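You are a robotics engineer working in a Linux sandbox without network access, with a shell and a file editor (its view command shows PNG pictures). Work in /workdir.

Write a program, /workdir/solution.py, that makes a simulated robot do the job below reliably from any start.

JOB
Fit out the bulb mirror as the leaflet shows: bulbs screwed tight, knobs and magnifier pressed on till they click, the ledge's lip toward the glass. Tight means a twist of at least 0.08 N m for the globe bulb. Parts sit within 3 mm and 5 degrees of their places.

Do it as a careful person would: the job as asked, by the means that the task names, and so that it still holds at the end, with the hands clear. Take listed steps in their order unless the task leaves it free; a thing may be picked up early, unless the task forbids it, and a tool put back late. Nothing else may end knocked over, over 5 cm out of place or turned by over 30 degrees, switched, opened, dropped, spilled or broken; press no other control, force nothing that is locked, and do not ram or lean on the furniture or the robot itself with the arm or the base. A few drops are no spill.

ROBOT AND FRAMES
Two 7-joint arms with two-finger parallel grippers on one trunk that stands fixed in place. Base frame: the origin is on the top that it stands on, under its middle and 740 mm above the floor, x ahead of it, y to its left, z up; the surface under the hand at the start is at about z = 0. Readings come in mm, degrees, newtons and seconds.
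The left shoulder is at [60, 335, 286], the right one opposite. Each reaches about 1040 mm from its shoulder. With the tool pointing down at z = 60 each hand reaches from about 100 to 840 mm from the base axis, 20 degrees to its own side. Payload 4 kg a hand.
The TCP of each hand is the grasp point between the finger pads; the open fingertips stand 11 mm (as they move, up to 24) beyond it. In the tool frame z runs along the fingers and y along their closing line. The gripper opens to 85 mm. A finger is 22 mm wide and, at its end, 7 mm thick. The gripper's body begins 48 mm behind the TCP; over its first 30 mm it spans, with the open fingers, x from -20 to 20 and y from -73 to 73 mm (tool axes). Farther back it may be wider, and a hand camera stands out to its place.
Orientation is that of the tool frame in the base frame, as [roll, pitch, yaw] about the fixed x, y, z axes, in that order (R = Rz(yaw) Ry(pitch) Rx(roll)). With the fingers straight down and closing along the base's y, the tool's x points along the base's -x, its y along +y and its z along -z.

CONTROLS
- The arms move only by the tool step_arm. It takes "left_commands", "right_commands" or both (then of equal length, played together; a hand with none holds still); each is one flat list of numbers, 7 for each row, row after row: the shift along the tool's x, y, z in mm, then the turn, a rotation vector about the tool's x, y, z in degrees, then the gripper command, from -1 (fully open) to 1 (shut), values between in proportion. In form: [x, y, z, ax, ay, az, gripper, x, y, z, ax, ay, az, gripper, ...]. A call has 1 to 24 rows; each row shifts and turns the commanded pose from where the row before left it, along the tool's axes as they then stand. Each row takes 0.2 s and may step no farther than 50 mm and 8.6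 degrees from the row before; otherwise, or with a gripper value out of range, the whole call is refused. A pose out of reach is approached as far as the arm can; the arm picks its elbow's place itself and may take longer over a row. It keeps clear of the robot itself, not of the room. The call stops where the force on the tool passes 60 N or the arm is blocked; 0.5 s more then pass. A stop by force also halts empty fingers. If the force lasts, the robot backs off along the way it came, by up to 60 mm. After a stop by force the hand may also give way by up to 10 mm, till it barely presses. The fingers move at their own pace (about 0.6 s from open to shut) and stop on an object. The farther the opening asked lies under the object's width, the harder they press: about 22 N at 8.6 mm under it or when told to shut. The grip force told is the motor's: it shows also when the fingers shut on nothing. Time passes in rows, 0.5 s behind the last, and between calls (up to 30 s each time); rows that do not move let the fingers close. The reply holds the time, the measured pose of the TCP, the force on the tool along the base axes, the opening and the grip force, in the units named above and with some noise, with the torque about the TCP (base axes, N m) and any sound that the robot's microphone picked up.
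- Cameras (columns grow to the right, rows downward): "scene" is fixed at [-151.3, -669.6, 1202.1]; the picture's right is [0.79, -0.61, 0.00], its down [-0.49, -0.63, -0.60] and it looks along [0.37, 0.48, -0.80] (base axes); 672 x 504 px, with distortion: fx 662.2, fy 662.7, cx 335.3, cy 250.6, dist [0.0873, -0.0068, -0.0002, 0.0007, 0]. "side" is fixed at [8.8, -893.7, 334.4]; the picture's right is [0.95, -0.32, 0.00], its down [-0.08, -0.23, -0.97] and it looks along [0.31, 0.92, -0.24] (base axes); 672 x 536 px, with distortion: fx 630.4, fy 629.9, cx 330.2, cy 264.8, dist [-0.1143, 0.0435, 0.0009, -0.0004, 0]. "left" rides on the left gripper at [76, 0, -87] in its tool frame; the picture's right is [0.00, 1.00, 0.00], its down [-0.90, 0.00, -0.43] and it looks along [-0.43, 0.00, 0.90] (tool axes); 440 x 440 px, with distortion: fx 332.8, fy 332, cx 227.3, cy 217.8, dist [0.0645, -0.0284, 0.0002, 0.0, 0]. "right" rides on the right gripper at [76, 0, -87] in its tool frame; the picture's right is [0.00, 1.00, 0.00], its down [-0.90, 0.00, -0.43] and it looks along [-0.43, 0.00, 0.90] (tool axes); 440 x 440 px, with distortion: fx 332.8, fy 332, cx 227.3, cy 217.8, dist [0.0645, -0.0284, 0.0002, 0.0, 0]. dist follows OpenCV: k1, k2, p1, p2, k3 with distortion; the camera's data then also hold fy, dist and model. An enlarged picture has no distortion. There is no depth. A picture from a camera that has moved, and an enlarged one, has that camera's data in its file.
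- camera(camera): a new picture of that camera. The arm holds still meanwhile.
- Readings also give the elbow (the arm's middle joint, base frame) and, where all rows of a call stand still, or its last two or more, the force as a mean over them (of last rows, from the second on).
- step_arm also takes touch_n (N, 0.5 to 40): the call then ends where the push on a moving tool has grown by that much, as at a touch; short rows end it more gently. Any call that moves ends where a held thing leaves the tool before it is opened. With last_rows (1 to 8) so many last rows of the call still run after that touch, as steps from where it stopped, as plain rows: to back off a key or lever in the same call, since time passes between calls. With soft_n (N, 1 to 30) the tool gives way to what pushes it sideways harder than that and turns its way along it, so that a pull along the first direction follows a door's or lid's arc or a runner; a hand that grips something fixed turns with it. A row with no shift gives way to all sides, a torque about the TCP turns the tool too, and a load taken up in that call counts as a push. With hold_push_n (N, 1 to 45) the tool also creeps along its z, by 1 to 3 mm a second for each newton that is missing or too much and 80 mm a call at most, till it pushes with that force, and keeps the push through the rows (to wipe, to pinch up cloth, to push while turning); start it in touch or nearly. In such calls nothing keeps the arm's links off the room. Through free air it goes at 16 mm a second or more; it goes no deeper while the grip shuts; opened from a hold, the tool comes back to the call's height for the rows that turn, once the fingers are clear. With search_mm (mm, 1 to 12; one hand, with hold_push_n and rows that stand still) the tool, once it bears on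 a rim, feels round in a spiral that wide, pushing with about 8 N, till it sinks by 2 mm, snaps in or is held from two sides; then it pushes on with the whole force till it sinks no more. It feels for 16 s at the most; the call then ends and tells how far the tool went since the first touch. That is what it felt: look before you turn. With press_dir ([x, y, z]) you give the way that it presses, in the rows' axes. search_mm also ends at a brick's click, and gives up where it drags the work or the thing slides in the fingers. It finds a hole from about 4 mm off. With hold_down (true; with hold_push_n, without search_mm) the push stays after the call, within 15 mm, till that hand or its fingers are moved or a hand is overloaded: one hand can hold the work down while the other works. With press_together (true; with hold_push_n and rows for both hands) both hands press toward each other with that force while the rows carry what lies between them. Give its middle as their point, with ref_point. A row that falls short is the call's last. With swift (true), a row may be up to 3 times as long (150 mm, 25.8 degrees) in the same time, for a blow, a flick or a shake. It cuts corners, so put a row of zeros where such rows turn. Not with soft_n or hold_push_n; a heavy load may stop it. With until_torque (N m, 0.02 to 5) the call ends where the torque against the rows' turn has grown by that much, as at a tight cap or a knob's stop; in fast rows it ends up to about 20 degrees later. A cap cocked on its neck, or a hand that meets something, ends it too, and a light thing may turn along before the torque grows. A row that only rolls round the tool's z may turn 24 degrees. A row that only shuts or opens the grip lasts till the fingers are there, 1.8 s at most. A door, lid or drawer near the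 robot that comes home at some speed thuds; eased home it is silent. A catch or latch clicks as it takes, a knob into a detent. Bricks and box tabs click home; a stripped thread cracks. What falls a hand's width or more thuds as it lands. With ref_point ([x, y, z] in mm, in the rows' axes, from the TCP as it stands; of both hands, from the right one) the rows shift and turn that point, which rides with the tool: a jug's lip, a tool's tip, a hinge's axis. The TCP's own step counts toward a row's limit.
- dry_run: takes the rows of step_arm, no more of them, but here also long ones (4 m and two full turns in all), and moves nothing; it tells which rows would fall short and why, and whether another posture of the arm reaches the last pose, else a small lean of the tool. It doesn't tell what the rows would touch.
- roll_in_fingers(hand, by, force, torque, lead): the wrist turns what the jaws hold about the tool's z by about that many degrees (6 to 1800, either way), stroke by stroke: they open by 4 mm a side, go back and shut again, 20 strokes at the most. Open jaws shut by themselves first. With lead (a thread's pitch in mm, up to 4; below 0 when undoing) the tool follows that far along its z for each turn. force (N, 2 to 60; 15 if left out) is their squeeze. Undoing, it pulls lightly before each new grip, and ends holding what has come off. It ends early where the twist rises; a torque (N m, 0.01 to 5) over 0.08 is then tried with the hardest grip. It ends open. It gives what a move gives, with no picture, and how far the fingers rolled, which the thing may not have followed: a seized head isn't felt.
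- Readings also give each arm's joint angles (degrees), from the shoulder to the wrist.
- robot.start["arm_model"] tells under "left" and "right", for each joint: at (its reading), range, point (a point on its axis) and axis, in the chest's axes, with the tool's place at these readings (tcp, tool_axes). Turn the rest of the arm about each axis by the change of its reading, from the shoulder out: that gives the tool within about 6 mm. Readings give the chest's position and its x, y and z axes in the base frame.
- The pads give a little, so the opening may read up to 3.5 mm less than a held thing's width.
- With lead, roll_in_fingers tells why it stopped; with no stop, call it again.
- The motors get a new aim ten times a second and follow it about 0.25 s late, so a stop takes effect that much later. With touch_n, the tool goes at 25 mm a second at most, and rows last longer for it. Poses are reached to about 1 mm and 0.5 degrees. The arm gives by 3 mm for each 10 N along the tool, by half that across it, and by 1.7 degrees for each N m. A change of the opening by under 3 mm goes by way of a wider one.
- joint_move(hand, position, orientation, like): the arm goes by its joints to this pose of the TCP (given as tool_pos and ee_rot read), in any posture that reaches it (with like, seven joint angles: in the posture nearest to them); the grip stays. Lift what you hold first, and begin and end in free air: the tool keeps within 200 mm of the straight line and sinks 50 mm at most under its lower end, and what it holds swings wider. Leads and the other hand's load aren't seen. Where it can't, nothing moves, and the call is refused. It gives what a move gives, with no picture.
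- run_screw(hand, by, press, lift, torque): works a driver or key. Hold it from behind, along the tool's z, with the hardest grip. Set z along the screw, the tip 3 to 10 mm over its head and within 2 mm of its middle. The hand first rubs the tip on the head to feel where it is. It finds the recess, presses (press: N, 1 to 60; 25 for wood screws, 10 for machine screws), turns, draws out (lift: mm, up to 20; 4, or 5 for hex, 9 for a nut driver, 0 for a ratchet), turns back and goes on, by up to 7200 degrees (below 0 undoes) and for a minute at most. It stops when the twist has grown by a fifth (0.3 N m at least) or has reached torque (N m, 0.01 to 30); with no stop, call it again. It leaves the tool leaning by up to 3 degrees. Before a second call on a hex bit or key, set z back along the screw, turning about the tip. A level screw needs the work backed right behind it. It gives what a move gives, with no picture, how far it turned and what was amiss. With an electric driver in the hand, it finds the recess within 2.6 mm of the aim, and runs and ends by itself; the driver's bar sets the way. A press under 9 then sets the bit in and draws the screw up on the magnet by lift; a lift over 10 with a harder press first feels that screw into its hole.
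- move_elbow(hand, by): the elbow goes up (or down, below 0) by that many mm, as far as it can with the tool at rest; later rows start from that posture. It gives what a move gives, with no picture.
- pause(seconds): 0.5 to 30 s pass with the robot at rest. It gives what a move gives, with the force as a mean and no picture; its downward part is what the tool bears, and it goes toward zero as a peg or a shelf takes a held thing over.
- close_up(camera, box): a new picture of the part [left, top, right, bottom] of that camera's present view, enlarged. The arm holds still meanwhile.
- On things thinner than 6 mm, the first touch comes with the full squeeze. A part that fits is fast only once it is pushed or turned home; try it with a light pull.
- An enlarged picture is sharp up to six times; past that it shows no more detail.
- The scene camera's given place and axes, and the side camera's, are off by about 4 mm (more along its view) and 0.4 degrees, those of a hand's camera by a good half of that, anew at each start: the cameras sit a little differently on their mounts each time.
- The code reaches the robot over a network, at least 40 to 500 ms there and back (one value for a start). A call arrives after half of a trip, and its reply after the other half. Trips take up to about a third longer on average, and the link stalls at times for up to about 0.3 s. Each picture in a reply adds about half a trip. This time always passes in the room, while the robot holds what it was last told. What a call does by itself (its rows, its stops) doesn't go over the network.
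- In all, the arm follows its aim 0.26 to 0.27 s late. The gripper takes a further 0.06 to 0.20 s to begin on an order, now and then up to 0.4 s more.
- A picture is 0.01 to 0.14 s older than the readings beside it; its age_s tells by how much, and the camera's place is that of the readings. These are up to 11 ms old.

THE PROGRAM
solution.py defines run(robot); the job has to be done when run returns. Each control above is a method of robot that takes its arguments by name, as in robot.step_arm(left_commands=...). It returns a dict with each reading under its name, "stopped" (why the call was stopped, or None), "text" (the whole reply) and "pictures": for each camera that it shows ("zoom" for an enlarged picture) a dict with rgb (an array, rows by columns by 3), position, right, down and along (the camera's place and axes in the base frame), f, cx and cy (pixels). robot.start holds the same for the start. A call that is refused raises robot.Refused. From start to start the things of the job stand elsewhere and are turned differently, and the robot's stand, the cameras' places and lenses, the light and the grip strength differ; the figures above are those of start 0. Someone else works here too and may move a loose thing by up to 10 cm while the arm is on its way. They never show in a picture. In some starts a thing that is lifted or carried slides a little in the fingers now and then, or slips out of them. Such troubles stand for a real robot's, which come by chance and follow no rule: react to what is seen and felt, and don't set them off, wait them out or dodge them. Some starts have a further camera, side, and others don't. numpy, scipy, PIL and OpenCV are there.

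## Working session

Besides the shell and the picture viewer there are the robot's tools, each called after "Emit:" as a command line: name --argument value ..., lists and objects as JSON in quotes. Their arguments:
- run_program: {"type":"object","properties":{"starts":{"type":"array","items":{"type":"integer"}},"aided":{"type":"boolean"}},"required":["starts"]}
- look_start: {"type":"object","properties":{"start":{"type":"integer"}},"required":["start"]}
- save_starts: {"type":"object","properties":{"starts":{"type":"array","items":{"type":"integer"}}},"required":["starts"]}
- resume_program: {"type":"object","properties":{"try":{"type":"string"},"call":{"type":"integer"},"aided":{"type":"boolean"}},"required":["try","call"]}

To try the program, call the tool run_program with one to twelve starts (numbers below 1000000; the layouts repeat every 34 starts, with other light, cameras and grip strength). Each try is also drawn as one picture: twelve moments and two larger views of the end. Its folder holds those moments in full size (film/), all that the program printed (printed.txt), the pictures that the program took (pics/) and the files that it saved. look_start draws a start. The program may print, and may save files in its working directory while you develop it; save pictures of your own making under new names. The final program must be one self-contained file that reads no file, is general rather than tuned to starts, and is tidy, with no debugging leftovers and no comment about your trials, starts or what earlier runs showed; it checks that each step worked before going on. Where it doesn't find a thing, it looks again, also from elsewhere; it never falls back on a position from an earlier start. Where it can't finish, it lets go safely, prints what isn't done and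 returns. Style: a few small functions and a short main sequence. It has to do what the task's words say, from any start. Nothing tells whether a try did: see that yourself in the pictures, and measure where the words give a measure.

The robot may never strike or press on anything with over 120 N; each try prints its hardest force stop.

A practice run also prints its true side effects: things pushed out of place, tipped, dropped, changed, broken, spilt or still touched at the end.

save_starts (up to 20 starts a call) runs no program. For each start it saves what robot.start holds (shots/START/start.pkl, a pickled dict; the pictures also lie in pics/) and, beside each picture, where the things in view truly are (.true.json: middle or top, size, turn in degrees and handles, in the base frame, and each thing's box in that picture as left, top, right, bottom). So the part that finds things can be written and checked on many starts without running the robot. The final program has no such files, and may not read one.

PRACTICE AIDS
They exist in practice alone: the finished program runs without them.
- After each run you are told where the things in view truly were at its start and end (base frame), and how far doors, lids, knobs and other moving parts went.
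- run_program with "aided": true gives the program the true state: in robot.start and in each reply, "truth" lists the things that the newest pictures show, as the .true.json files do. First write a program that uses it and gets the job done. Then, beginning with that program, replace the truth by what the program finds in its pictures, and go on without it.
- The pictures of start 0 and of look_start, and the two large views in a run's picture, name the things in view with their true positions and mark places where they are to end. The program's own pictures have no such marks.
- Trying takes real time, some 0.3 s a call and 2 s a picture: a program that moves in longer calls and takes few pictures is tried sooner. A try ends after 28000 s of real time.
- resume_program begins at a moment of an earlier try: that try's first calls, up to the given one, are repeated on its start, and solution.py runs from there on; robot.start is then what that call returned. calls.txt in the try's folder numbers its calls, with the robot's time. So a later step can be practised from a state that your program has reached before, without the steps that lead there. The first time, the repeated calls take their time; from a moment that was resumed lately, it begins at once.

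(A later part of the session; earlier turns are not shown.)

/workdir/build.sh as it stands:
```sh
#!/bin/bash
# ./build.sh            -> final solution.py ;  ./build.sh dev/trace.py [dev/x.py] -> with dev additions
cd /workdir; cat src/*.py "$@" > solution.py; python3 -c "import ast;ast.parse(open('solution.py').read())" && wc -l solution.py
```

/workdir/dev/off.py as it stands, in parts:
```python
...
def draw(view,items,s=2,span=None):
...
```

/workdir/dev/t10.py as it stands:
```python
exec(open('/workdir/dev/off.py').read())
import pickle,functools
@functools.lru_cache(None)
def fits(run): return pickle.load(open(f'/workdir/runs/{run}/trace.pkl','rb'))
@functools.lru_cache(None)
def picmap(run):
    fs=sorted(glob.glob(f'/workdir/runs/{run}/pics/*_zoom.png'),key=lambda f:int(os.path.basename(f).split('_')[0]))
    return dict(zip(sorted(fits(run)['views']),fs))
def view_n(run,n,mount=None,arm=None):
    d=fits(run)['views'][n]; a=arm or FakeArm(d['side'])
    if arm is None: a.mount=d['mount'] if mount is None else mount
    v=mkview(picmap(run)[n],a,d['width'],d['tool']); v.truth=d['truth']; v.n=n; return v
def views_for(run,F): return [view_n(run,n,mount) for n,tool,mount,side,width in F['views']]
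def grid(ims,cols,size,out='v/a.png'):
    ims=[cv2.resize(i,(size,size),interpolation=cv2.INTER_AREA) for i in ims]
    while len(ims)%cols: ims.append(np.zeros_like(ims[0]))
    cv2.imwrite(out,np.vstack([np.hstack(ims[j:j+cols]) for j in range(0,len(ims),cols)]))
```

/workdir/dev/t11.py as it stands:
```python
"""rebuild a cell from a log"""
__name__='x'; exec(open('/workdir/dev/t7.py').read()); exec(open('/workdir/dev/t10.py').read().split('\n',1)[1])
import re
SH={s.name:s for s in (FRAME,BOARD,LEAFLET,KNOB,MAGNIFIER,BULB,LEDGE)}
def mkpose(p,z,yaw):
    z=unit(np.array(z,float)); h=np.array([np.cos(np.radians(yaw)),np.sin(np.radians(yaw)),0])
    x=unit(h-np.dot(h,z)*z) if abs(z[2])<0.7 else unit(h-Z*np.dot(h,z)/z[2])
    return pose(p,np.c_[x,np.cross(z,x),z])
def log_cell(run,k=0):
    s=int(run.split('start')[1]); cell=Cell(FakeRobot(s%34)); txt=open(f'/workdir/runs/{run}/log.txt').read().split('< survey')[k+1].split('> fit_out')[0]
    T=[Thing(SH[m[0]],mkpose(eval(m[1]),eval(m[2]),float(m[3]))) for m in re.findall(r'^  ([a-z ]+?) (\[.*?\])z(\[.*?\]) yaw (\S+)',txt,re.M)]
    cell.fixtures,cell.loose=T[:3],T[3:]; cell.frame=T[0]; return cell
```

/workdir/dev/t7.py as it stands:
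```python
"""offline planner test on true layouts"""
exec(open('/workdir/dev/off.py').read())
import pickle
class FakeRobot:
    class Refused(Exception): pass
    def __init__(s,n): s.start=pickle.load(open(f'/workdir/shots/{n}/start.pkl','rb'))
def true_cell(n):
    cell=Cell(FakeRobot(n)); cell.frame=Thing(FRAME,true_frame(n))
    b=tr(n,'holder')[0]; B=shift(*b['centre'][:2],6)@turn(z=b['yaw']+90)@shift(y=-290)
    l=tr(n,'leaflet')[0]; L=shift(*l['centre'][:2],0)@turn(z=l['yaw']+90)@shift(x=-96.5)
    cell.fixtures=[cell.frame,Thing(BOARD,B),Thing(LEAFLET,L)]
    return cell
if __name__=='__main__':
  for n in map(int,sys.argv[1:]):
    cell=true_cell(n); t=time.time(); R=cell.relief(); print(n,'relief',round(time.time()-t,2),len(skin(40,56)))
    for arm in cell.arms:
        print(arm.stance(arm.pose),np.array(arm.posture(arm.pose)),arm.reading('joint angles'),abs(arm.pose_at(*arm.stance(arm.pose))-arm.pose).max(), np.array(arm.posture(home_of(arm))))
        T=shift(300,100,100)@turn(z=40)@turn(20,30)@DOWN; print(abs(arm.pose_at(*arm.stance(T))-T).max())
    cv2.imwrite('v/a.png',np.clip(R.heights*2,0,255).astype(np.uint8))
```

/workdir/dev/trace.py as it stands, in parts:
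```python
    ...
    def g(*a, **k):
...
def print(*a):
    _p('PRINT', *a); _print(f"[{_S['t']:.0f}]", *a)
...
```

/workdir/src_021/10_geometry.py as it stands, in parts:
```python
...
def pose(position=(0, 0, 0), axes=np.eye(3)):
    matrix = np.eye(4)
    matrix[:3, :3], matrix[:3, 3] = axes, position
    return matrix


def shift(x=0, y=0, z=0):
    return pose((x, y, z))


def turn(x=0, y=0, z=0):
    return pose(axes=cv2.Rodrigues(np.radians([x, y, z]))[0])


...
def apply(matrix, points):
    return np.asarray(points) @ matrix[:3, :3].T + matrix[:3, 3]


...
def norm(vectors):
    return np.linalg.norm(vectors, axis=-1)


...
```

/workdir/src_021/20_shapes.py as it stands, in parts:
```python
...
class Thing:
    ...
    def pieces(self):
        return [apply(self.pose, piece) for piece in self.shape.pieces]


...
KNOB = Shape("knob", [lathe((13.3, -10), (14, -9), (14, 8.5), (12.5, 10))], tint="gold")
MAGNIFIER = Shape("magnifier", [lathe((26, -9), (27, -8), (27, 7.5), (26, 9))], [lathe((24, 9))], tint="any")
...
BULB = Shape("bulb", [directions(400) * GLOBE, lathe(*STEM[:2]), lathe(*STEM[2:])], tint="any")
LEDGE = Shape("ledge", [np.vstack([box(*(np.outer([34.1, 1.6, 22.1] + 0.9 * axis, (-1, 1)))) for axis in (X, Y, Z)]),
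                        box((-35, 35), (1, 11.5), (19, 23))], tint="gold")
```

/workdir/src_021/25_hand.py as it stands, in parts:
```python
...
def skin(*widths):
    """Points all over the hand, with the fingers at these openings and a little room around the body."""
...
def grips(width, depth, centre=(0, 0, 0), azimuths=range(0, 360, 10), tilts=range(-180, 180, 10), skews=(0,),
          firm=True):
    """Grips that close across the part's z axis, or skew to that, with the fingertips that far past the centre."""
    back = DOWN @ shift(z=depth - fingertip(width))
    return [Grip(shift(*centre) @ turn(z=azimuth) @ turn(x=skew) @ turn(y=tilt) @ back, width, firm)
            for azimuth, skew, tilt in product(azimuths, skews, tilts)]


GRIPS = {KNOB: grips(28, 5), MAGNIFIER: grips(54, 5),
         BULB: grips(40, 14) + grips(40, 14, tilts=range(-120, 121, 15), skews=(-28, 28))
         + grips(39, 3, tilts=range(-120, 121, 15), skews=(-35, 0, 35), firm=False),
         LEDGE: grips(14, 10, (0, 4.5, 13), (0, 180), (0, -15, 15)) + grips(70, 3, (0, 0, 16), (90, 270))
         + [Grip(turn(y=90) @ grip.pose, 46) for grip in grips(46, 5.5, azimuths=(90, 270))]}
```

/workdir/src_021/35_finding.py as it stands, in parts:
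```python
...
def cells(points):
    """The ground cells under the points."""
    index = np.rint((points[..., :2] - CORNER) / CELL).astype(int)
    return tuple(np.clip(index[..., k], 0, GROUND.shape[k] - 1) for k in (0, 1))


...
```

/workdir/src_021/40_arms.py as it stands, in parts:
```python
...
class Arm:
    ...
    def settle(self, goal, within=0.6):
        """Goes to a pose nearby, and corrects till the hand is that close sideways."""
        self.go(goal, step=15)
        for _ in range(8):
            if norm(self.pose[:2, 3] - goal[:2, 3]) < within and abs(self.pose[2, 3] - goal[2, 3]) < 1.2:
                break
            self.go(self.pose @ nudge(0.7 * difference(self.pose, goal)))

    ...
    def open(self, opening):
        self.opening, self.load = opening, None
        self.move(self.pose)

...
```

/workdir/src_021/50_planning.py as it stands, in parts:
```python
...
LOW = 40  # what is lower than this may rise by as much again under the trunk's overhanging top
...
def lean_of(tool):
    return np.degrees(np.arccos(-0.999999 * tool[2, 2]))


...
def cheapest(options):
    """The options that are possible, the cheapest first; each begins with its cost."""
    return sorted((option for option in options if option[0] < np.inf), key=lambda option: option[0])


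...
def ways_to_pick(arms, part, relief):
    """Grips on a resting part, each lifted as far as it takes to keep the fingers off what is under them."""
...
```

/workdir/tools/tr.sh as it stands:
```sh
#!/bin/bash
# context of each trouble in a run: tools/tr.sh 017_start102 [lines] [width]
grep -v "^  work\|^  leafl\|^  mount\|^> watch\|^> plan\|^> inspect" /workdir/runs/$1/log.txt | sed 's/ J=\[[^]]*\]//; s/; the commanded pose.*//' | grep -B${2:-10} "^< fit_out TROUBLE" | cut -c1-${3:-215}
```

View /workdir/runs/021_start204/film.png

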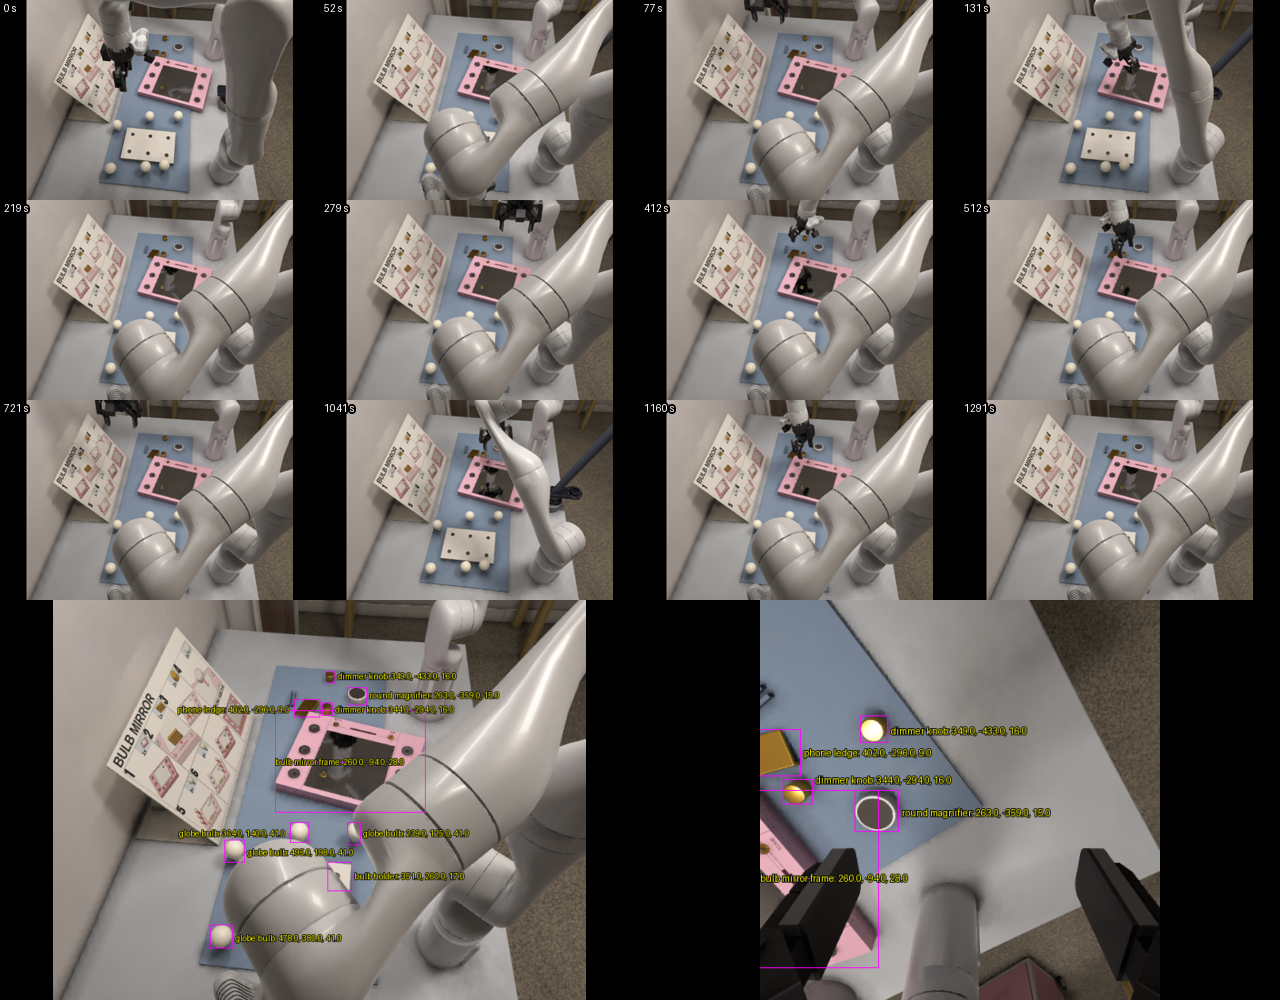

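```bash
cd /workdir && cat > dev/t25.py <<'EOF'
exec(open('/workdir/dev/t11.py').read())
run='021_start204'
cell=log_cell(run,0)
F=[f for f in fits(run)['fits'] if f['by']=='measure'][2]
part=[p for p in cell.loose if p.shape is LEDGE][0]; part.pose=F['where']
relief=cell.relief(without=part)
for grip in GRIPS[LEDGE]:
    tool=part.pose@grip.pose
    if lean_of(tool)<56 and abs(tool[2,1])<0.45:
        o=[]
        for op in (16,10,6):
            pts=apply(tool,skin(grip.width,min(grip.width+op,85)))
            L=relief.widened[(1*(pts[:,2]>LOW),*cells(pts))][:,0]-pts[:,2]
            o.append(f"{L.max():.1f}@{pts[L.argmax()].round(0)}")
        print(grip.width,f"lean {lean_of(tool):.0f}",*o)
im=(np.clip(relief.heights[0]*5,0,255)).astype(np.uint8); im=cv2.cvtColor(im,cv2.COLOR_GRAY2BGR)
for piece in part.pieces():
    r,c=cells(piece); cv2.polylines(im,[cv2.convexHull(np.c_[c,r].astype(np.int32))],True,(0,200,255),1)
r,c=cells(part.centre); im=im[r-60:r+60,c-60:c+60][::-1,::-1]
V=views_for(run,F)
grid([cv2.resize(im,(600,600),interpolation=cv2.INTER_NEAREST)]+[draw(v,[(LEDGE,part.pose)],1) for v in V],2,500)
EOF
python3 dev/t25.py; grep -A3 "^< inspect" runs/017_start102/log.txt | head -4 | cut -c1-200
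```

```text
70 lean 54 16.3@[ 392. -255.   26.] 16.3@[ 392. -255.   26.] 16.3@[ 392. -255.   26.]
70 lean 44 18.0@[ 391. -254.   24.] 18.0@[ 391. -254.   24.] 18.0@[ 391. -254.   24.]
70 lean 34 19.8@[ 391. -254.   22.] 19.8@[ 391. -254.   22.] 19.8@[ 391. -254.   22.]
70 lean 24 21.7@[ 390. -254.   20.] 21.7@[ 390. -254.   20.] 21.7@[ 390. -254.   20.]
70 lean 14 23.7@[ 390. -254.   18.] 23.7@[ 390. -254.   18.] 23.7@[ 390. -254.   18.]
70 lean 4 25.7@[ 390. -254.   16.] 25.7@[ 390. -254.   16.] 25.7@[ 390. -254.   16.]
70 lean 6 27.6@[ 391. -254.   14.] 27.6@[ 391. -254.   14.] 27.6@[ 391. -254.   14.]
70 lean 16 29.4@[ 392. -254.   13.] 29.4@[ 392. -254.   13.] 29.4@[ 392. -254.   13.]
70 lean 26 31.0@[ 393. -255.   11.] 31.0@[ 393. -255.   11.] 31.0@[ 393. -255.   11.]
70 lean 36 28.1@[ 394. -247.   14.] 29.7@[ 394. -250.   12.] 30.8@[ 394. -252.   11.]
70 lean 46 38.0@[ 266. -224.    3.] 38.0@[ 266. -224.    3.] 38.0@[ 266. -224.    3.]
70 lean 46 29.8@[ 395. -247.   12.] 29.3@[ 394. -248.   13.] 29.3@[ 394. -248.   13.]
70 lean 36 28.1@[ 394. -247.   14.] 29.7@[ 394. -250.   12.] 30.8@[ 394. -252.   11.]
70 lean 26 31.0@[ 393. -255.   11.] 31.0@[ 393. -255.   11.] 31.0@[ 393. -255.   11.]
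70 lean 16 29.4@[ 392. -254.   13.] 29.4@[ 392. -254.   13.] 29.4@[ 392. -254.   13.]
70 lean 6 27.6@[ 391. -254.   14.] 27.6@[ 391. -254.   14.] 27.6@[ 391. -254.   14.]
70 lean 4 25.7@[ 390. -254.   16.] 25.7@[ 390. -254.   16.] 25.7@[ 390. -254.   16.]
70 lean 14 23.7@[ 390. -254.   18.] 23.7@[ 390. -254.   18.] 23.7@[ 390. -254.   18.]
70 lean 24 21.7@[ 390. -254.   20.] 21.7@[ 390. -254.   20.] 21.7@[ 390. -254.   20.]
70 lean 34 19.8@[ 391. -254.   22.] 19.8@[ 391. -254.   22.] 19.8@[ 391. -254.   22.]
70 lean 44 18.0@[ 391. -254.   24.] 18.0@[ 391. -254.   24.] 18.0@[ 391. -254.   24.]
70 lean 54 22.1@[ 509. -356.  -15.] 22.1@[ 509. -356.  -15.] 22.1@[ 509. -356.  -15.]
46 lean 52 11.2@[ 428. -307.   -4.] 11.3@[ 433. -310.   -4.] 11.3@[ 431. -309.   -4.]
46 lean 42 10.6@[ 428. -309.   -4.] 10.6@[ 442. -311.    6.] 10.6@[ 428. -309.   -4.]
46 lean 33 9.9@[ 445. -312.    7.] 10.4@[ 442. -310.    7.] 9.6@[ 427. -311.   -3.]
46 lean 24 13.4@[ 441. -321.    4.] 10.2@[ 443. -310.    7.] 8.3@[ 427. -313.   -1.]
46 lean 17 11.4@[ 442. -321.    6.] 10.1@[ 443. -310.    7.] 6.8@[ 427. -314.    0.]
46 lean 14 9.5@[ 442. -321.    8.] 10.1@[ 443. -309.    7.] 5.0@[ 427. -315.    2.]
46 lean 17 11.3@[ 449. -299.    6.] 10.1@[ 443. -309.    7.] 6.7@[ 434. -296.    0.]
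46 lean 24 13.3@[ 449. -299.    4.] 10.2@[ 443. -309.    7.] 10.4@[ 441. -308.    7.]
46 lean 33 15.2@[ 448. -299.    2.] 10.4@[ 443. -308.    7.] 10.6@[ 441. -308.    6.]
46 lean 42 17.1@[ 448. -300.   -0.] 17.4@[ 445. -299.   -0.] 17.5@[ 442. -299.   -1.]
46 lean 51 19.2@[ 465. -170.  -12.] 19.2@[ 465. -170.  -12.] 19.2@[ 465. -170.  -12.]
46 lean 51 18.9@[ 447. -300.   -2.] 19.0@[ 444. -300.   -2.] 19.0@[ 442. -300.   -2.]
46 lean 42 17.1@[ 448. -300.   -0.] 17.4@[ 445. -299.   -0.] 17.5@[ 442. -299.   -1.]
46 lean 33 15.2@[ 448. -299.    2.] 10.4@[ 443. -308.    7.] 10.6@[ 441. -308.    6.]
46 lean 24 13.3@[ 449. -299.    4.] 10.2@[ 443. -309.    7.] 10.4@[ 441. -308.    7.]
46 lean 17 11.3@[ 449. -299.    6.] 10.1@[ 443. -309.    7.] 6.7@[ 434. -296.    0.]
46 lean 14 9.5@[ 442. -321.    8.] 10.1@[ 443. -309.    7.] 5.0@[ 427. -315.    2.]
46 lean 17 11.4@[ 442. -321.    6.] 10.1@[ 443. -310.    7.] 6.8@[ 427. -314.    0.]
46 lean 24 13.4@[ 441. -321.    4.] 10.2@[ 443. -310.    7.] 8.3@[ 427. -313.   -1.]
46 lean 33 9.9@[ 445. -312.    7.] 10.4@[ 442. -310.    7.] 9.6@[ 427. -311.   -3.]
46 lean 42 13.1@[ 357. -429.   16.] 13.1@[ 357. -429.   16.] 13.1@[ 357. -429.   16.]
46 lean 52 39.5@[ 363. -429.  -11.] 39.5@[ 363. -429.  -11.] 39.5@[ 363. -429.  -11.]
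< inspect cpu 6.8 ledge [403.6,-296.4,14.3]z[-0.92,0.32,0.23] T76.8 true [402.0, -296.0, 9.0] yaw 71.0 T78 err [0.7,-0.0,0.9]
> plan t=190 #89 
< plan cpu 1.8 ['r 9.8 w70 lean33 rel110 hand', 'r 10.4 w70 lean33 rel110 hand']
> pick_up t=190 #89 
```

View /workdir/v/a.png

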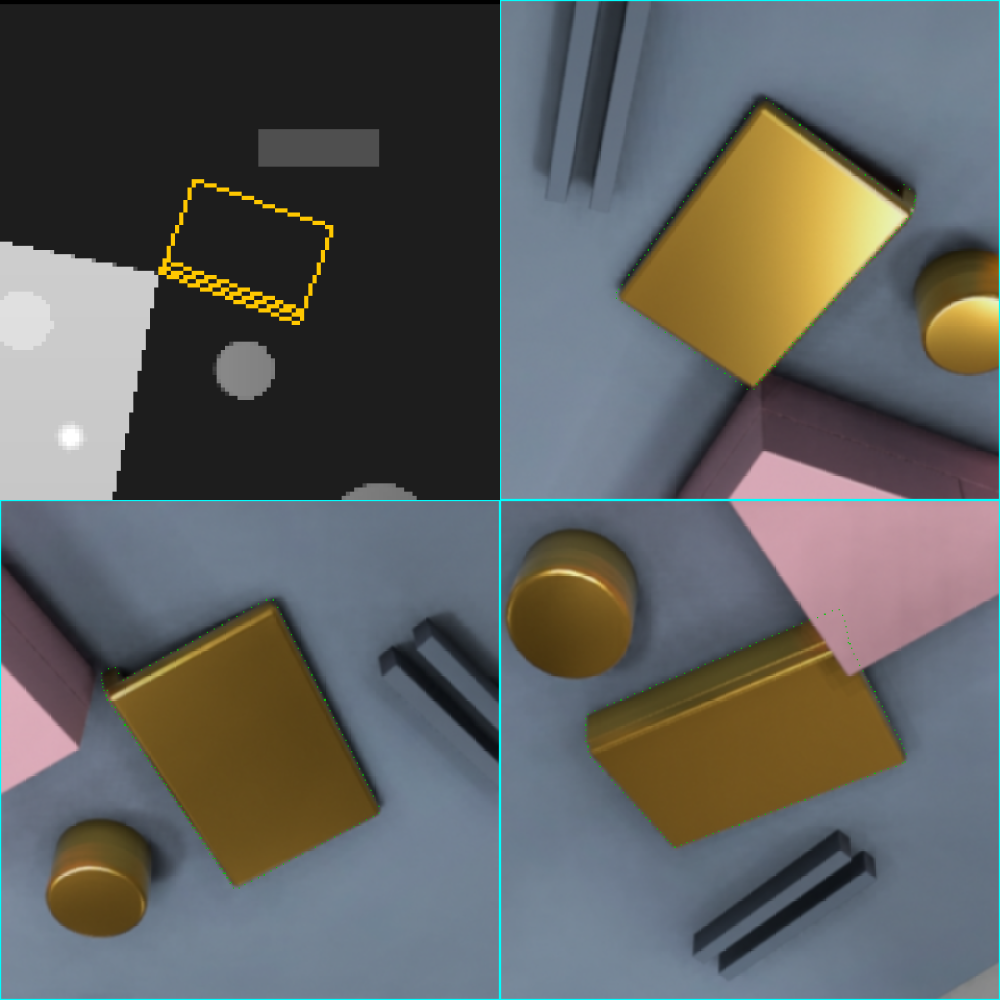

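```bash
cd /workdir && diff <(sed -n '/^def grips/,$p' src_017/25_hand.py) <(sed -n '/^def grips/,$p' src/25_hand.py); cat dev/t19.py; cat dev/t7.py | head -40; grep -m12 -A25 "^> pick_up" runs/017_start102/log.txt | head -22 | sed 's/ J=\[[^]]*\]//' | cut -c1-190
```

```text
1c1,2
< def grips(width, depth, centre=(0, 0, 0), azimuths=range(0, 360, 10), tilts=range(-180, 180, 10), skews=(0,), firm=True):
---
> def grips(width, depth, centre=(0, 0, 0), azimuths=range(0, 360, 10), tilts=range(-180, 180, 10), skews=(0,),
>           firm=True):
"""Monte Carlo: is there a way to pick a part that was moved by up to 10 cm?"""
args=sys.argv if 0 else None
import sys; seed,count=int(sys.argv[1]),int(sys.argv[2]); sys.argv=sys.argv[:1]
exec(open('/workdir/dev/t8.py').read())
ONLY=open('/tmp/only.txt').readlines() if os.path.exists('/tmp/only.txt') else []
rng=np.random.default_rng(seed)
def moved(cell,p,R):
    for _ in range(200):
        a=rng.uniform(0,360); c=p.centre+apply(turn(z=a),X*rng.uniform(50,100)); c[2]=0; Yw=turn(z=rng.uniform(0,360))
        if p.shape is BULB: T=shift(*c)@Yw@turn(x=73 if rng.random()<.8 else 0)
        elif p.shape is LEDGE: T=shift(*c)@Yw@turn(x=90)
        else: T=shift(*c)@Yw
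        P=np.vstack(Thing(p.shape,T).pieces()); P=np.vstack([P,(P+P.mean(0))/2]); h=R.widened[0][cells(P)][:,0]-1
        if h.max()>6.5 or c[0]<20 or abs(c[1])>600: continue
        return raised(T,h.max()-P[:,2].min())
for it in range(count):
    n=rng.integers(34); cell=true_cell(n); cell.loose=true_parts(cell,n); k=rng.integers(10)
    for site in SITES[:k]:
        cell.loose.remove(sorted([p for p in cell.loose if p.shape is site.shape],key=lambda p:angle(p.pose[:3,2],Z)//30)[0]); cell.filled.append(site)
    site=SITES[k]; p=sorted([p for p in cell.loose if p.shape is site.shape],key=lambda p:angle(p.pose[:3,2],Z)//30)[0]
    R=cell.relief(without=p)
    worst=None
    for rep in range(4):
        T=moved(cell,p,R)
        if T is None: T=p.pose
        P=np.vstack(Thing(p.shape,T).pieces())
        tight=R.widened[0][cells(shift(*T[:3,3])[:3,3]+lathe((35,0),(50,0)))][:,0].clip(0,150).mean()
        if worst is None or tight>worst[0]: worst=(tight,T)
    p.pose=worst[1]; t0=time.time()
    if len(ONLY) and not any(l.startswith(f'{n} {k} {p.shape.name} {p.centre.round(1).tolist()}') for l in ONLY): continue
    picks=cheapest(ways_to_pick(cell.arms,p,R)); looks=cheapest(ways_to_look(cell.nearest(p.centre),p.centre,cell.relief()))
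    print(n,k,p.shape.name,p.centre.round(1).tolist(),p.pose[:3,2].round(2).tolist(),'picks',len(picks),f'{picks[0].cost:.1f}' if picks else 'NONE','looks',len(looks),f'w{picks[0].grip.width}' if picks else '',flush=True)
"""offline planner test on true layouts"""
exec(open('/workdir/dev/off.py').read())
import pickle
class FakeRobot:
    class Refused(Exception): pass
    def __init__(s,n): s.start=pickle.load(open(f'/workdir/shots/{n}/start.pkl','rb'))
def true_cell(n):
    cell=Cell(FakeRobot(n)); cell.frame=Thing(FRAME,true_frame(n))
    b=tr(n,'holder')[0]; B=shift(*b['centre'][:2],6)@turn(z=b['yaw']+90)@shift(y=-290)
    l=tr(n,'leaflet')[0]; L=shift(*l['centre'][:2],0)@turn(z=l['yaw']+90)@shift(x=-96.5)
    cell.fixtures=[cell.frame,Thing(BOARD,B),Thing(LEAFLET,L)]
    return cell
if __name__=='__main__':
  for n in map(int,sys.argv[1:]):
    cell=true_cell(n); t=time.time(); R=cell.relief(); print(n,'relief',round(time.time()-t,2),len(skin(40,56)))
    for arm in cell.arms:
        print(arm.stance(arm.pose),np.array(arm.posture(arm.pose)),arm.reading('joint angles'),abs(arm.pose_at(*arm.stance(arm.pose))-arm.pose).max(), np.array(arm.posture(home_of(arm))))
        T=shift(300,100,100)@turn(z=40)@turn(20,30)@DOWN; print(abs(arm.pose_at(*arm.stance(T))-T).max())
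    cv2.imwrite('v/a.png',np.clip(R.heights*2,0,255).astype(np.uint8))
> pick_up t=190 #89 
    #91 202.1 r step_24  p=[395.1,-291.8,180.6] r=[-177.2,31.8,-12.1] F=[0.6,-0.5,0.8] M=[-0.01,0.0,0.0] w=85.0 
    #92 203.3 r step_3  p=[398.6,-295.6,98.1] r=[-179.5,33.3,-18.9] F=[-0.4,-0.8,0.6] M=[0.0,-0.01,0.0] w=85.0 
    #93 203.3 r close  p=[398.6,-295.6,98.1] r=[-179.5,33.3,-18.9] F=[-0.4,-0.8,0.6] M=[0.0,-0.01,0.0] w=85.0 
  fit[pick_up] ag=0.77 d=[-0.2,0.8,0.7,-0.8,0.1,-0.8] ledge [402.8,-296.3,13.7]z[-0.92,0.33,0.22] T77.5 true [402.0, -296.0, 9.0] yaw 71.0 T78 err [-0.1,0.1,0.3]
    #94 204.2 r step_1  p=[398.5,-295.8,98.6] r=[-179.5,33.1,-18.9] F=[0.2,-0.5,0.3] M=[-0.02,0.01,0.0] w=85.0 
    #95 205.2 r step_2  p=[398.2,-293.1,68.4] r=[179.9,33.2,-19.7] F=[-0.2,0.2,0.4] M=[0.0,0.02,0.01] w=85.0 
    #96 207.3 r step_8 {'touch_n': 4} p=[399.5,-295.7,30.8] r=[179.9,33.3,-19.2] F=[0.2,0.3,-1.1] M=[0.01,-0.01,0.01] w=85.0 
    #97 208.1 r step_1  p=[398.5,-295.2,28.6] r=[-179.5,33.2,-19.4] F=[0.1,0.6,-0.9] M=[-0.02,-0.01,0.0] w=85.0 
    #98 209.6 r step_1  p=[398.5,-295.0,28.9] r=[-179.6,33.2,-19.4] F=[-0.5,0.3,1.0] M=[0.01,0.02,0.03] w=70.2 
    #99 211.4 r step_6  p=[398.4,-294.3,98.6] r=[-179.6,33.2,-19.4] F=[-0.1,0.9,0.3] M=[0.04,0.0,-0.02] w=70.2 
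> hand_over t=211 #99 
    #100 212.8 l step_1  p=[291.1,528.9,299.1] r=[179.9,0.0,34.8] F=[-0.3,-0.3,-0.8] M=[0.01,-0.01,-0.01] w=30.4 
    #102 217.8 r step_19  p=[424.8,-0.5,215.0] r=[148.1,50.2,-115.8] F=[-0.1,-0.3,-0.9] M=[0.04,-0.02,-0.02] w=70.2 
    #104 222.4 l step_18  p=[448.4,130.4,280.0] r=[125.2,20.3,0.0] F=[0.1,0.8,-0.5] M=[0.02,0.02,-0.01] w=30.4 
    #105 222.4 r close  p=[424.7,-0.6,215.2] r=[148.2,50.2,-115.6] F=[-0.2,-0.8,-0.5] M=[-0.02,0.01,0.0] w=70.2 
    #106 222.4 l close  p=[448.4,130.4,280.0] r=[125.2,20.3,0.0] F=[0.1,0.8,-0.5] M=[0.02,0.02,-0.01] w=30.4 
  fit[refit_load] ag=0.81 d=[-0.1,0.9,2.0,-1.3,-0.3,0.2] ledge [419.5,2.0,201.0]z[0.18,0.83,0.52] T58.5 true [418.0, 4.0, 196.0] yaw 0.0 T59 err [0.2,0.5,1.5]
    #107 223.8 l step_2  p=[430.2,64.3,236.5] r=[123.6,19.6,0.4] F=[0.0,-0.5,0.4] M=[-0.03,0.01,0.03] w=30.4 
    #108 226.1 l step_9 {'touch_n': 5} p=[425.2,29.2,211.4] r=[123.9,20.0,0.5] F=[-0.6,0.1,0.1] M=[-0.01,-0.01,0.0] w=30.4 
    #109 226.9 l step_1  p=[422.4,27.1,212.6] r=[123.7,19.5,0.5] F=[1.0,-0.4,0.2] M=[0.01,0.01,-0.01] w=30.4 
    #110 227.9 l step_1  p=[422.6,27.8,212.2] r=[123.5,19.5,0.5] F=[-0.1,0.9,0.6] M=[-0.06,-0.03,0.03] w=13.4 
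```

```bash
cd /workdir && cat > dev/t26.py <<'EOF'
"""planner robustness on all layouts with noisy measurements: python3 dev/t26.py first last"""
import sys; lo,hi=int(sys.argv[1]),int(sys.argv[2]); sys.argv=sys.argv[:1]
exec(open('/workdir/dev/t11.py').read())
latest={}
for d in sorted(glob.glob('runs/01[78]_*')+glob.glob('runs/02[01]_*')): latest[int(d.split('start')[1])%34]=os.path.basename(d)
rng=np.random.default_rng(0)
for n in range(lo,hi):
    run=latest[n]; cell=log_cell(run,0); out=[]
    for F in fits(run)['fits']:
        if F['by']=='measure' and run=='021_start204' and F['shape']=='ledge' and abs(F['where'][2,3]-14.5)<.6 or F['by']=='pick_up':
            T=F['guess'] if F['by']=='pick_up' else F['where']
            for p in cell.loose:
                if p.shape.name==F['shape'] and norm(p.centre-T[:3,3])<6 and not hasattr(p,'ok'): p.pose=T; p.ok=1
    things=cell.fixtures+cell.loose; base=[t.pose for t in things]
    for shape in (LEDGE,KNOB,MAGNIFIER):
        for p in [p for p in cell.loose if p.shape is shape]:
            cs=[]
            for rep in range(5):
                for t,b in zip(things,base):
                    t.pose=shift(*rng.normal(0,[.9,.9,.5*(t in cell.loose)]))@b@turn(*rng.normal(0,1,3)*([1,1,1] if t in cell.loose else [0,0,.2]))
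                picks=cheapest(ways_to_pick(cell.arms,p,cell.relief(without=p)))
                cs.append(picks[0].cost if picks else 99)
            out.append(f"{shape.name[0]} {min(cs):.1f}-{max(cs):.1f}")
    print(n,run,*out,sep='  ',flush=True)
EOF
(python3 dev/t26.py 0 17 > /tmp/a.txt 2>&1 & python3 dev/t26.py 17 34 > /tmp/b.txt 2>&1; wait); cat /tmp/a.txt /tmp/b.txt
```

```text
0  021_start204  l 99.0-99.0  k 0.3-0.4  k 0.7-1.6  m 1.5-2.0
1  021_start205  l 2.0-5.0  k 2.9-3.3  k 0.9-1.0  m 0.1-0.2
2  018_start104  l 0.1-0.4  k 0.0-0.1  k 0.2-0.2  m 1.2-1.4
3  020_start173  l 2.5-3.4  k 0.2-0.4  k 2.1-2.3  m 0.1-0.2
4  020_start174  l 1.9-2.2  k 0.3-0.4  k 0.7-1.1  m 0.6-0.9
5  021_start209  l 2.9-3.7  k 0.6-0.8  k 0.0-0.1  m 0.2-0.4
6  020_start176  l 1.3-1.5  k 4.3-5.3  k 0.6-1.5  m 0.1-0.1
7  018_start109  l 2.3-4.0  k 1.2-1.4  k 1.2-1.5  m 1.3-1.9
8  021_start212  l 1.3-1.7  k 1.6-1.7  k 0.0-0.3  m 0.1-0.2
9  021_start213  l 1.3-1.5  k 0.1-0.1  k 0.1-0.2  m 0.2-0.3
10  020_start180  l 0.6-0.9  k 0.5-0.6  k 0.0-0.2  m 1.0-1.4
11  020_start181  l 0.7-1.2  k 0.1-0.2  k 0.9-1.0  m 1.0-1.2
12  018_start114  l 3.9-4.8  k 3.0-3.3  k 0.1-0.5  m 0.0-0.3
13  021_start217  l 0.7-1.2  k 0.1-0.2  k 0.6-0.7  m 0.0-0.1
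14  017_start116  l 2.4-3.0  k 0.0-0.1  k 0.4-0.5  m 1.0-1.3
15  021_start219  l 1.6-2.0  k 0.4-0.5  k 0.1-0.1  m 0.3-0.4
16  018_start118  l 0.1-0.5  k 2.2-2.6  k 1.0-1.1  m 1.1-1.2
17  018_start119  l 1.4-1.7  k 1.5-1.7  k 0.3-0.4  m 0.0-0.1
18  018_start120  l 0.7-1.3  k 0.1-0.2  k 0.8-1.5  m 0.0-0.1
19  018_start121  l 0.9-1.7  k 0.5-0.6  k 0.1-0.3  m 1.9-1.9
20  020_start190  l 0.4-1.0  k 3.5-4.1  k 2.5-3.0  m 1.0-1.7
21  021_start225  l 4.2-7.8  k 0.8-1.2  k 0.1-0.5  m 1.6-1.7
22  018_start124  l 4.1-6.0  k 1.2-1.6  k 1.5-1.7  m 0.4-0.5
23  018_start125  l 0.0-0.5  k 0.0-0.1  k 1.7-1.9  m 0.2-0.2
24  020_start194  l 0.7-1.2  k 0.1-0.1  k 1.7-2.0  m 0.5-0.7
25  018_start127  l 0.8-1.3  k 0.8-1.0  k 0.6-0.7  m 0.0-0.1
26  020_start196  l 1.3-2.0  k 0.0-0.1  k 1.4-1.5  m 0.1-0.1
27  020_start197  l 1.2-1.7  k 1.9-2.1  k 0.2-0.3  m 1.0-1.2
28  020_start198  l 1.2-1.4  k 0.0-0.1  k 3.4-3.6  m 0.8-0.9
29  021_start233  l 3.9-4.8  k 0.2-0.2  k 0.5-0.7  m 0.1-0.3
30  021_start234  l 2.4-2.6  k 0.5-0.7  k 1.1-1.4  m 0.2-0.4
31  021_start235  l 0.7-0.9  k 0.0-0.1  k 1.1-1.3  m 0.2-0.2
32  021_start236  l 1.7-2.7  k 0.4-0.5  k 0.8-1.3  m 1.6-1.9
33  020_start203  l 0.5-1.2  k 0.0-0.1  k 0.3-0.3  m 1.0-1.2
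```

```bash
cd /workdir && python3 - <<'EOF'
s=open('src/25_hand.py').read()
i=s.index('GRIPS = {')
s=s[:i]+'''def ledge_grips():
    """Over the lip, from end to end, and from the lip to the foot; the last two also off their best places."""
    found = grips(14, 10, (0, 4.5, 13), (0, 180), (0, -15, 15))
    for off_ends, off_foot in (0, 0), (-14, -20), (-28, 20):
        found += grips(70, 3, (0, 0, 16 + off_ends), (90, 270), firm=not off_ends)
        found += [grip._replace(pose=turn(y=90) @ grip.pose)
                  for grip in grips(46, 5.5, (0, 0, off_foot), (90, 270), firm=not off_foot)]
    return found


GRIPS = {LEDGE: ledge_grips(), KNOB: grips(28, 5), MAGNIFIER: grips(54, 5),
         BULB: grips(40, 14) + grips(40, 14, tilts=range(-120, 121, 15), skews=(-28, 28))
         + grips(39, 3, tilts=range(-120, 121, 15), skews=(-35, 0, 35), firm=False)}
'''
open('src/25_hand.py','w').write(s)
t=open('dev/t19.py').read()
t=t.replace("k=rng.integers(10)","k=int(rng.choice([0,0,0,1,2,3]))").replace("elif p.shape is LEDGE: T=shift(*c)@Yw@turn(x=90)","elif p.shape is LEDGE: T=shift(*c)@Yw@turn(x=90 if rng.random()<.6 else -102)").replace("range(4):","range(8):").replace("f'w{picks[0].grip.width}' if picks else ''","f'w{picks[0].grip.width} firm{sum(p.grip.firm for p in picks)}' if picks else ''")
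open('dev/t27.py','w').write(t)
EOF
rm -f /tmp/only.txt; python3 dev/t26.py 0 1; (timeout 500 python3 dev/t27.py 1 150 > /tmp/a.txt 2>&1 & timeout 500 python3 dev/t27.py 2 150 > /tmp/b.txt 2>&1; wait); cat /tmp/a.txt /tmp/b.txt | awk '{print $3}' | sort | uniq -c; grep -h "NONE\|firm0" /tmp/a.txt /tmp/b.txt
```

```text
0  021_start204  l 0.2-0.3  k 0.3-0.4  k 0.7-1.6  m 1.5-2.0
    100 knob
    150 ledge
     50 magnifier
21 0 ledge [130.9, -362.9, 2.5] [-0.85, 0.53, 0.0] picks 0 NONE looks 21 
26 0 ledge [122.9, -253.1, 2.5] [-0.99, -0.13, 0.0] picks 7 3.5 looks 31 w70 firm0
29 0 ledge [148.9, -369.5, 2.5] [0.08, -1.0, 0.0] picks 0 NONE looks 30 
6 1 knob [73.9, 25.1, 10.0] [0.0, 0.0, 1.0] picks 0 NONE looks 89 
4 0 ledge [154.3, -326.6, 2.5] [0.07, 1.0, 0.0] picks 1 7.3 looks 29 w46 firm0
5 0 ledge [132.2, -158.0, 22.0] [0.39, 0.9, -0.21] picks 43 1.1 looks 111 w70 firm0
21 0 ledge [143.6, -364.2, 2.5] [-1.0, -0.01, 0.0] picks 0 NONE looks 28 
30 0 ledge [235.3, -359.4, 8.5] [1.0, -0.06, 0.0] picks 12 2.6 looks 100 w70 firm0
27 0 ledge [260.4, -152.2, 22.0] [0.92, 0.33, -0.21] picks 12 4.8 looks 136 w46 firm0
```

```bash
cd /workdir && cat dev/smoke.py; echo ----; cat dev/exp.py; echo; tools/tr.sh 021_start209 16 220
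```

```text
SITES = [SITES[0], SITES[4]]
ATTEMPTS = 3
_smoke = dict(n=0)
_screw0 = screw
def screw(cell, site):
    _smoke['n'] += 1
    if _smoke['n'] == 1: raise Trouble('test')
    _screw0(cell, site)
----


# ======== dev experiments, by start
import os
ATTEMPTS = 7
_START = int(os.getcwd().split('start')[-1]) if 'start' in os.getcwd() else -1
_print('cwd', os.getcwd()[-20:])
if _START in (104, 117):
    _insert = insert
    def insert(arm, site, goal):
        if site.shape not in (KNOB, MAGNIFIER): return _insert(arm, site, goal)
        arm.settle(raised(goal, site.entry + 3), 0.5)
        arm.move(raised(goal, site.rest + 1.5), step=2, touch_n=2)
        _p('(soft insert)', arm.pose[2, 3] - goal[2, 3])
        return True if arm.pose[2, 3] - goal[2, 3] < site.rest + 3 else _insert(arm, site, goal)
if _START in (109, 114):
    _plan = plan
    def plan(cell, part, site):
        if part.shape is BULB and angle(part.pose[:3, 2], Z) > 30 and cell.last_put is None:
            keep = GRIPS[BULB]; GRIPS[BULB] = grips(39, -4, tilts=range(-120, 121, 15), skews=(-35, 35), firm=False)
            try: return _plan(cell, part, site)
            finally: GRIPS[BULB] = keep
        return _plan(cell, part, site)

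< plan cpu 2.1 ['l 7.9 w70 lean19 rel80 hand', 'l 8.1 w70 lean19 rel80 hand']
> pick_up t=252 #105 
    #107 263.1 r step_24  p=[322.2,-341.9,276.7] r=[178.1,4.1,17.1] F=[-1.2,-1.0,-0.4] M=[0.0,-0.04,0.0] w=85.2 
    #108 265.8 r step_10  p=[290.4,-528.5,299.8] r=[-179.7,0.1,-35.1] F=[-0.6,-0.1,-0.5] M=[-0.01,0.01,-0.04] w=85.2 
    #109 267.7 r joint  p=[290.2,-530.3,299.9] r=[-179.8,0.1,-35.0] F=[-0.4,-0.6,-0.4] M=[-0.02,-0.02,0.03] w=85.2 
    #111 274.4 l step_24  p=[258.4,-135.9,194.7] r=[-173.0,-14.4,-24.7] F=[1.5,-0.6,-0.5] M=[-0.01,-0.01,0.02] w=85.1 
    #112 276.5 l step_7  p=[124.6,-201.5,91.0] r=[-174.5,-17.8,-33.6] F=[-0.7,0.6,0.2] M=[-0.01,0.01,0.01] w=85.1 
    #113 276.5 l close  p=[124.6,-201.5,91.0] r=[-174.5,-17.8,-33.6] F=[-0.7,0.6,0.2] M=[-0.01,0.01,0.01] w=85.1 
  fit[pick_up] ag=0.83 d=[1.0,-1.1,2.5,-0.1,0.1,-0.6] ledge [139.0,-211.1,7.5]z[-0.84,0.53,-0.14] T97.8 true [140.0, -211.0, 12.0] yaw -122.0 T98 err [-1.7,-0.1,-0.0]
    #114 277.9 l step_1  p=[125.1,-201.6,91.6] r=[-174.6,-17.8,-33.5] F=[-0.7,0.3,0.2] M=[-0.02,0.01,0.01] w=85.1 
    #115 279.0 l step_2  p=[123.9,-201.8,64.5] r=[-174.5,-17.8,-33.5] F=[-0.6,0.1,-1.0] M=[-0.02,0.02,0.02] w=85.1 
    #116 281.4 l step_8 {'touch_n': 4} p=[124.5,-201.6,26.8] r=[-174.9,-18.0,-33.5] F=[-0.7,-0.6,0.2] M=[0.03,0.01,0.04] w=85.1 
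    #117 282.3 l step_1  p=[124.2,-202.3,22.7] r=[-174.6,-17.8,-33.5] F=[-0.1,0.3,0.3] M=[0.07,-0.02,-0.01] w=85.1 
    #118 284.0 l step_1  p=[124.2,-202.4,22.7] r=[-174.7,-17.8,-33.5] F=[-0.9,0.0,-0.2] M=[-0.02,0.01,0.0] w=70.0 
    #119 286.2 l step_7  p=[123.6,-204.0,87.5] r=[-174.9,-18.0,-33.5] F=[0.0,0.7,0.0] M=[-0.01,0.02,0.01] w=0.0 ['stopped in row 7 (left hand): the held thing left the tool
< pick_up TROUBLE the ledge slipped from the left hand
< fit_out TROUBLE the ledge slipped from the left hand
```

```bash
cd /workdir && cat > dev/exp.py <<'EOF'


# ======== dev experiments, by start
import os
SITES = SITES[:1]
ATTEMPTS = 4
_START = int(os.getcwd().split('start')[-1]) if 'start' in os.getcwd() else -1
_FORCED = {173: grips(70, 3, (0, 0, 2), (90, 270), firm=False), 176: grips(70, 3, (0, 0, -12), (90, 270), firm=False),
           181: [g._replace(pose=turn(y=90) @ g.pose) for g in grips(46, 5.5, (0, 0, 20), (90, 270), firm=False)]}
if _START in _FORCED:
    _plan = plan
    def plan(cell, part, site):
        if cell.last_put is None:
            keep = GRIPS[LEDGE]; GRIPS[LEDGE] = _FORCED[_START]
            try: return _plan(cell, part, site)
            finally: GRIPS[LEDGE] = keep
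        return _plan(cell, part, site)
EOF
./build.sh dev/trace.py dev/exp.py
```

```text
1468 solution.py
```

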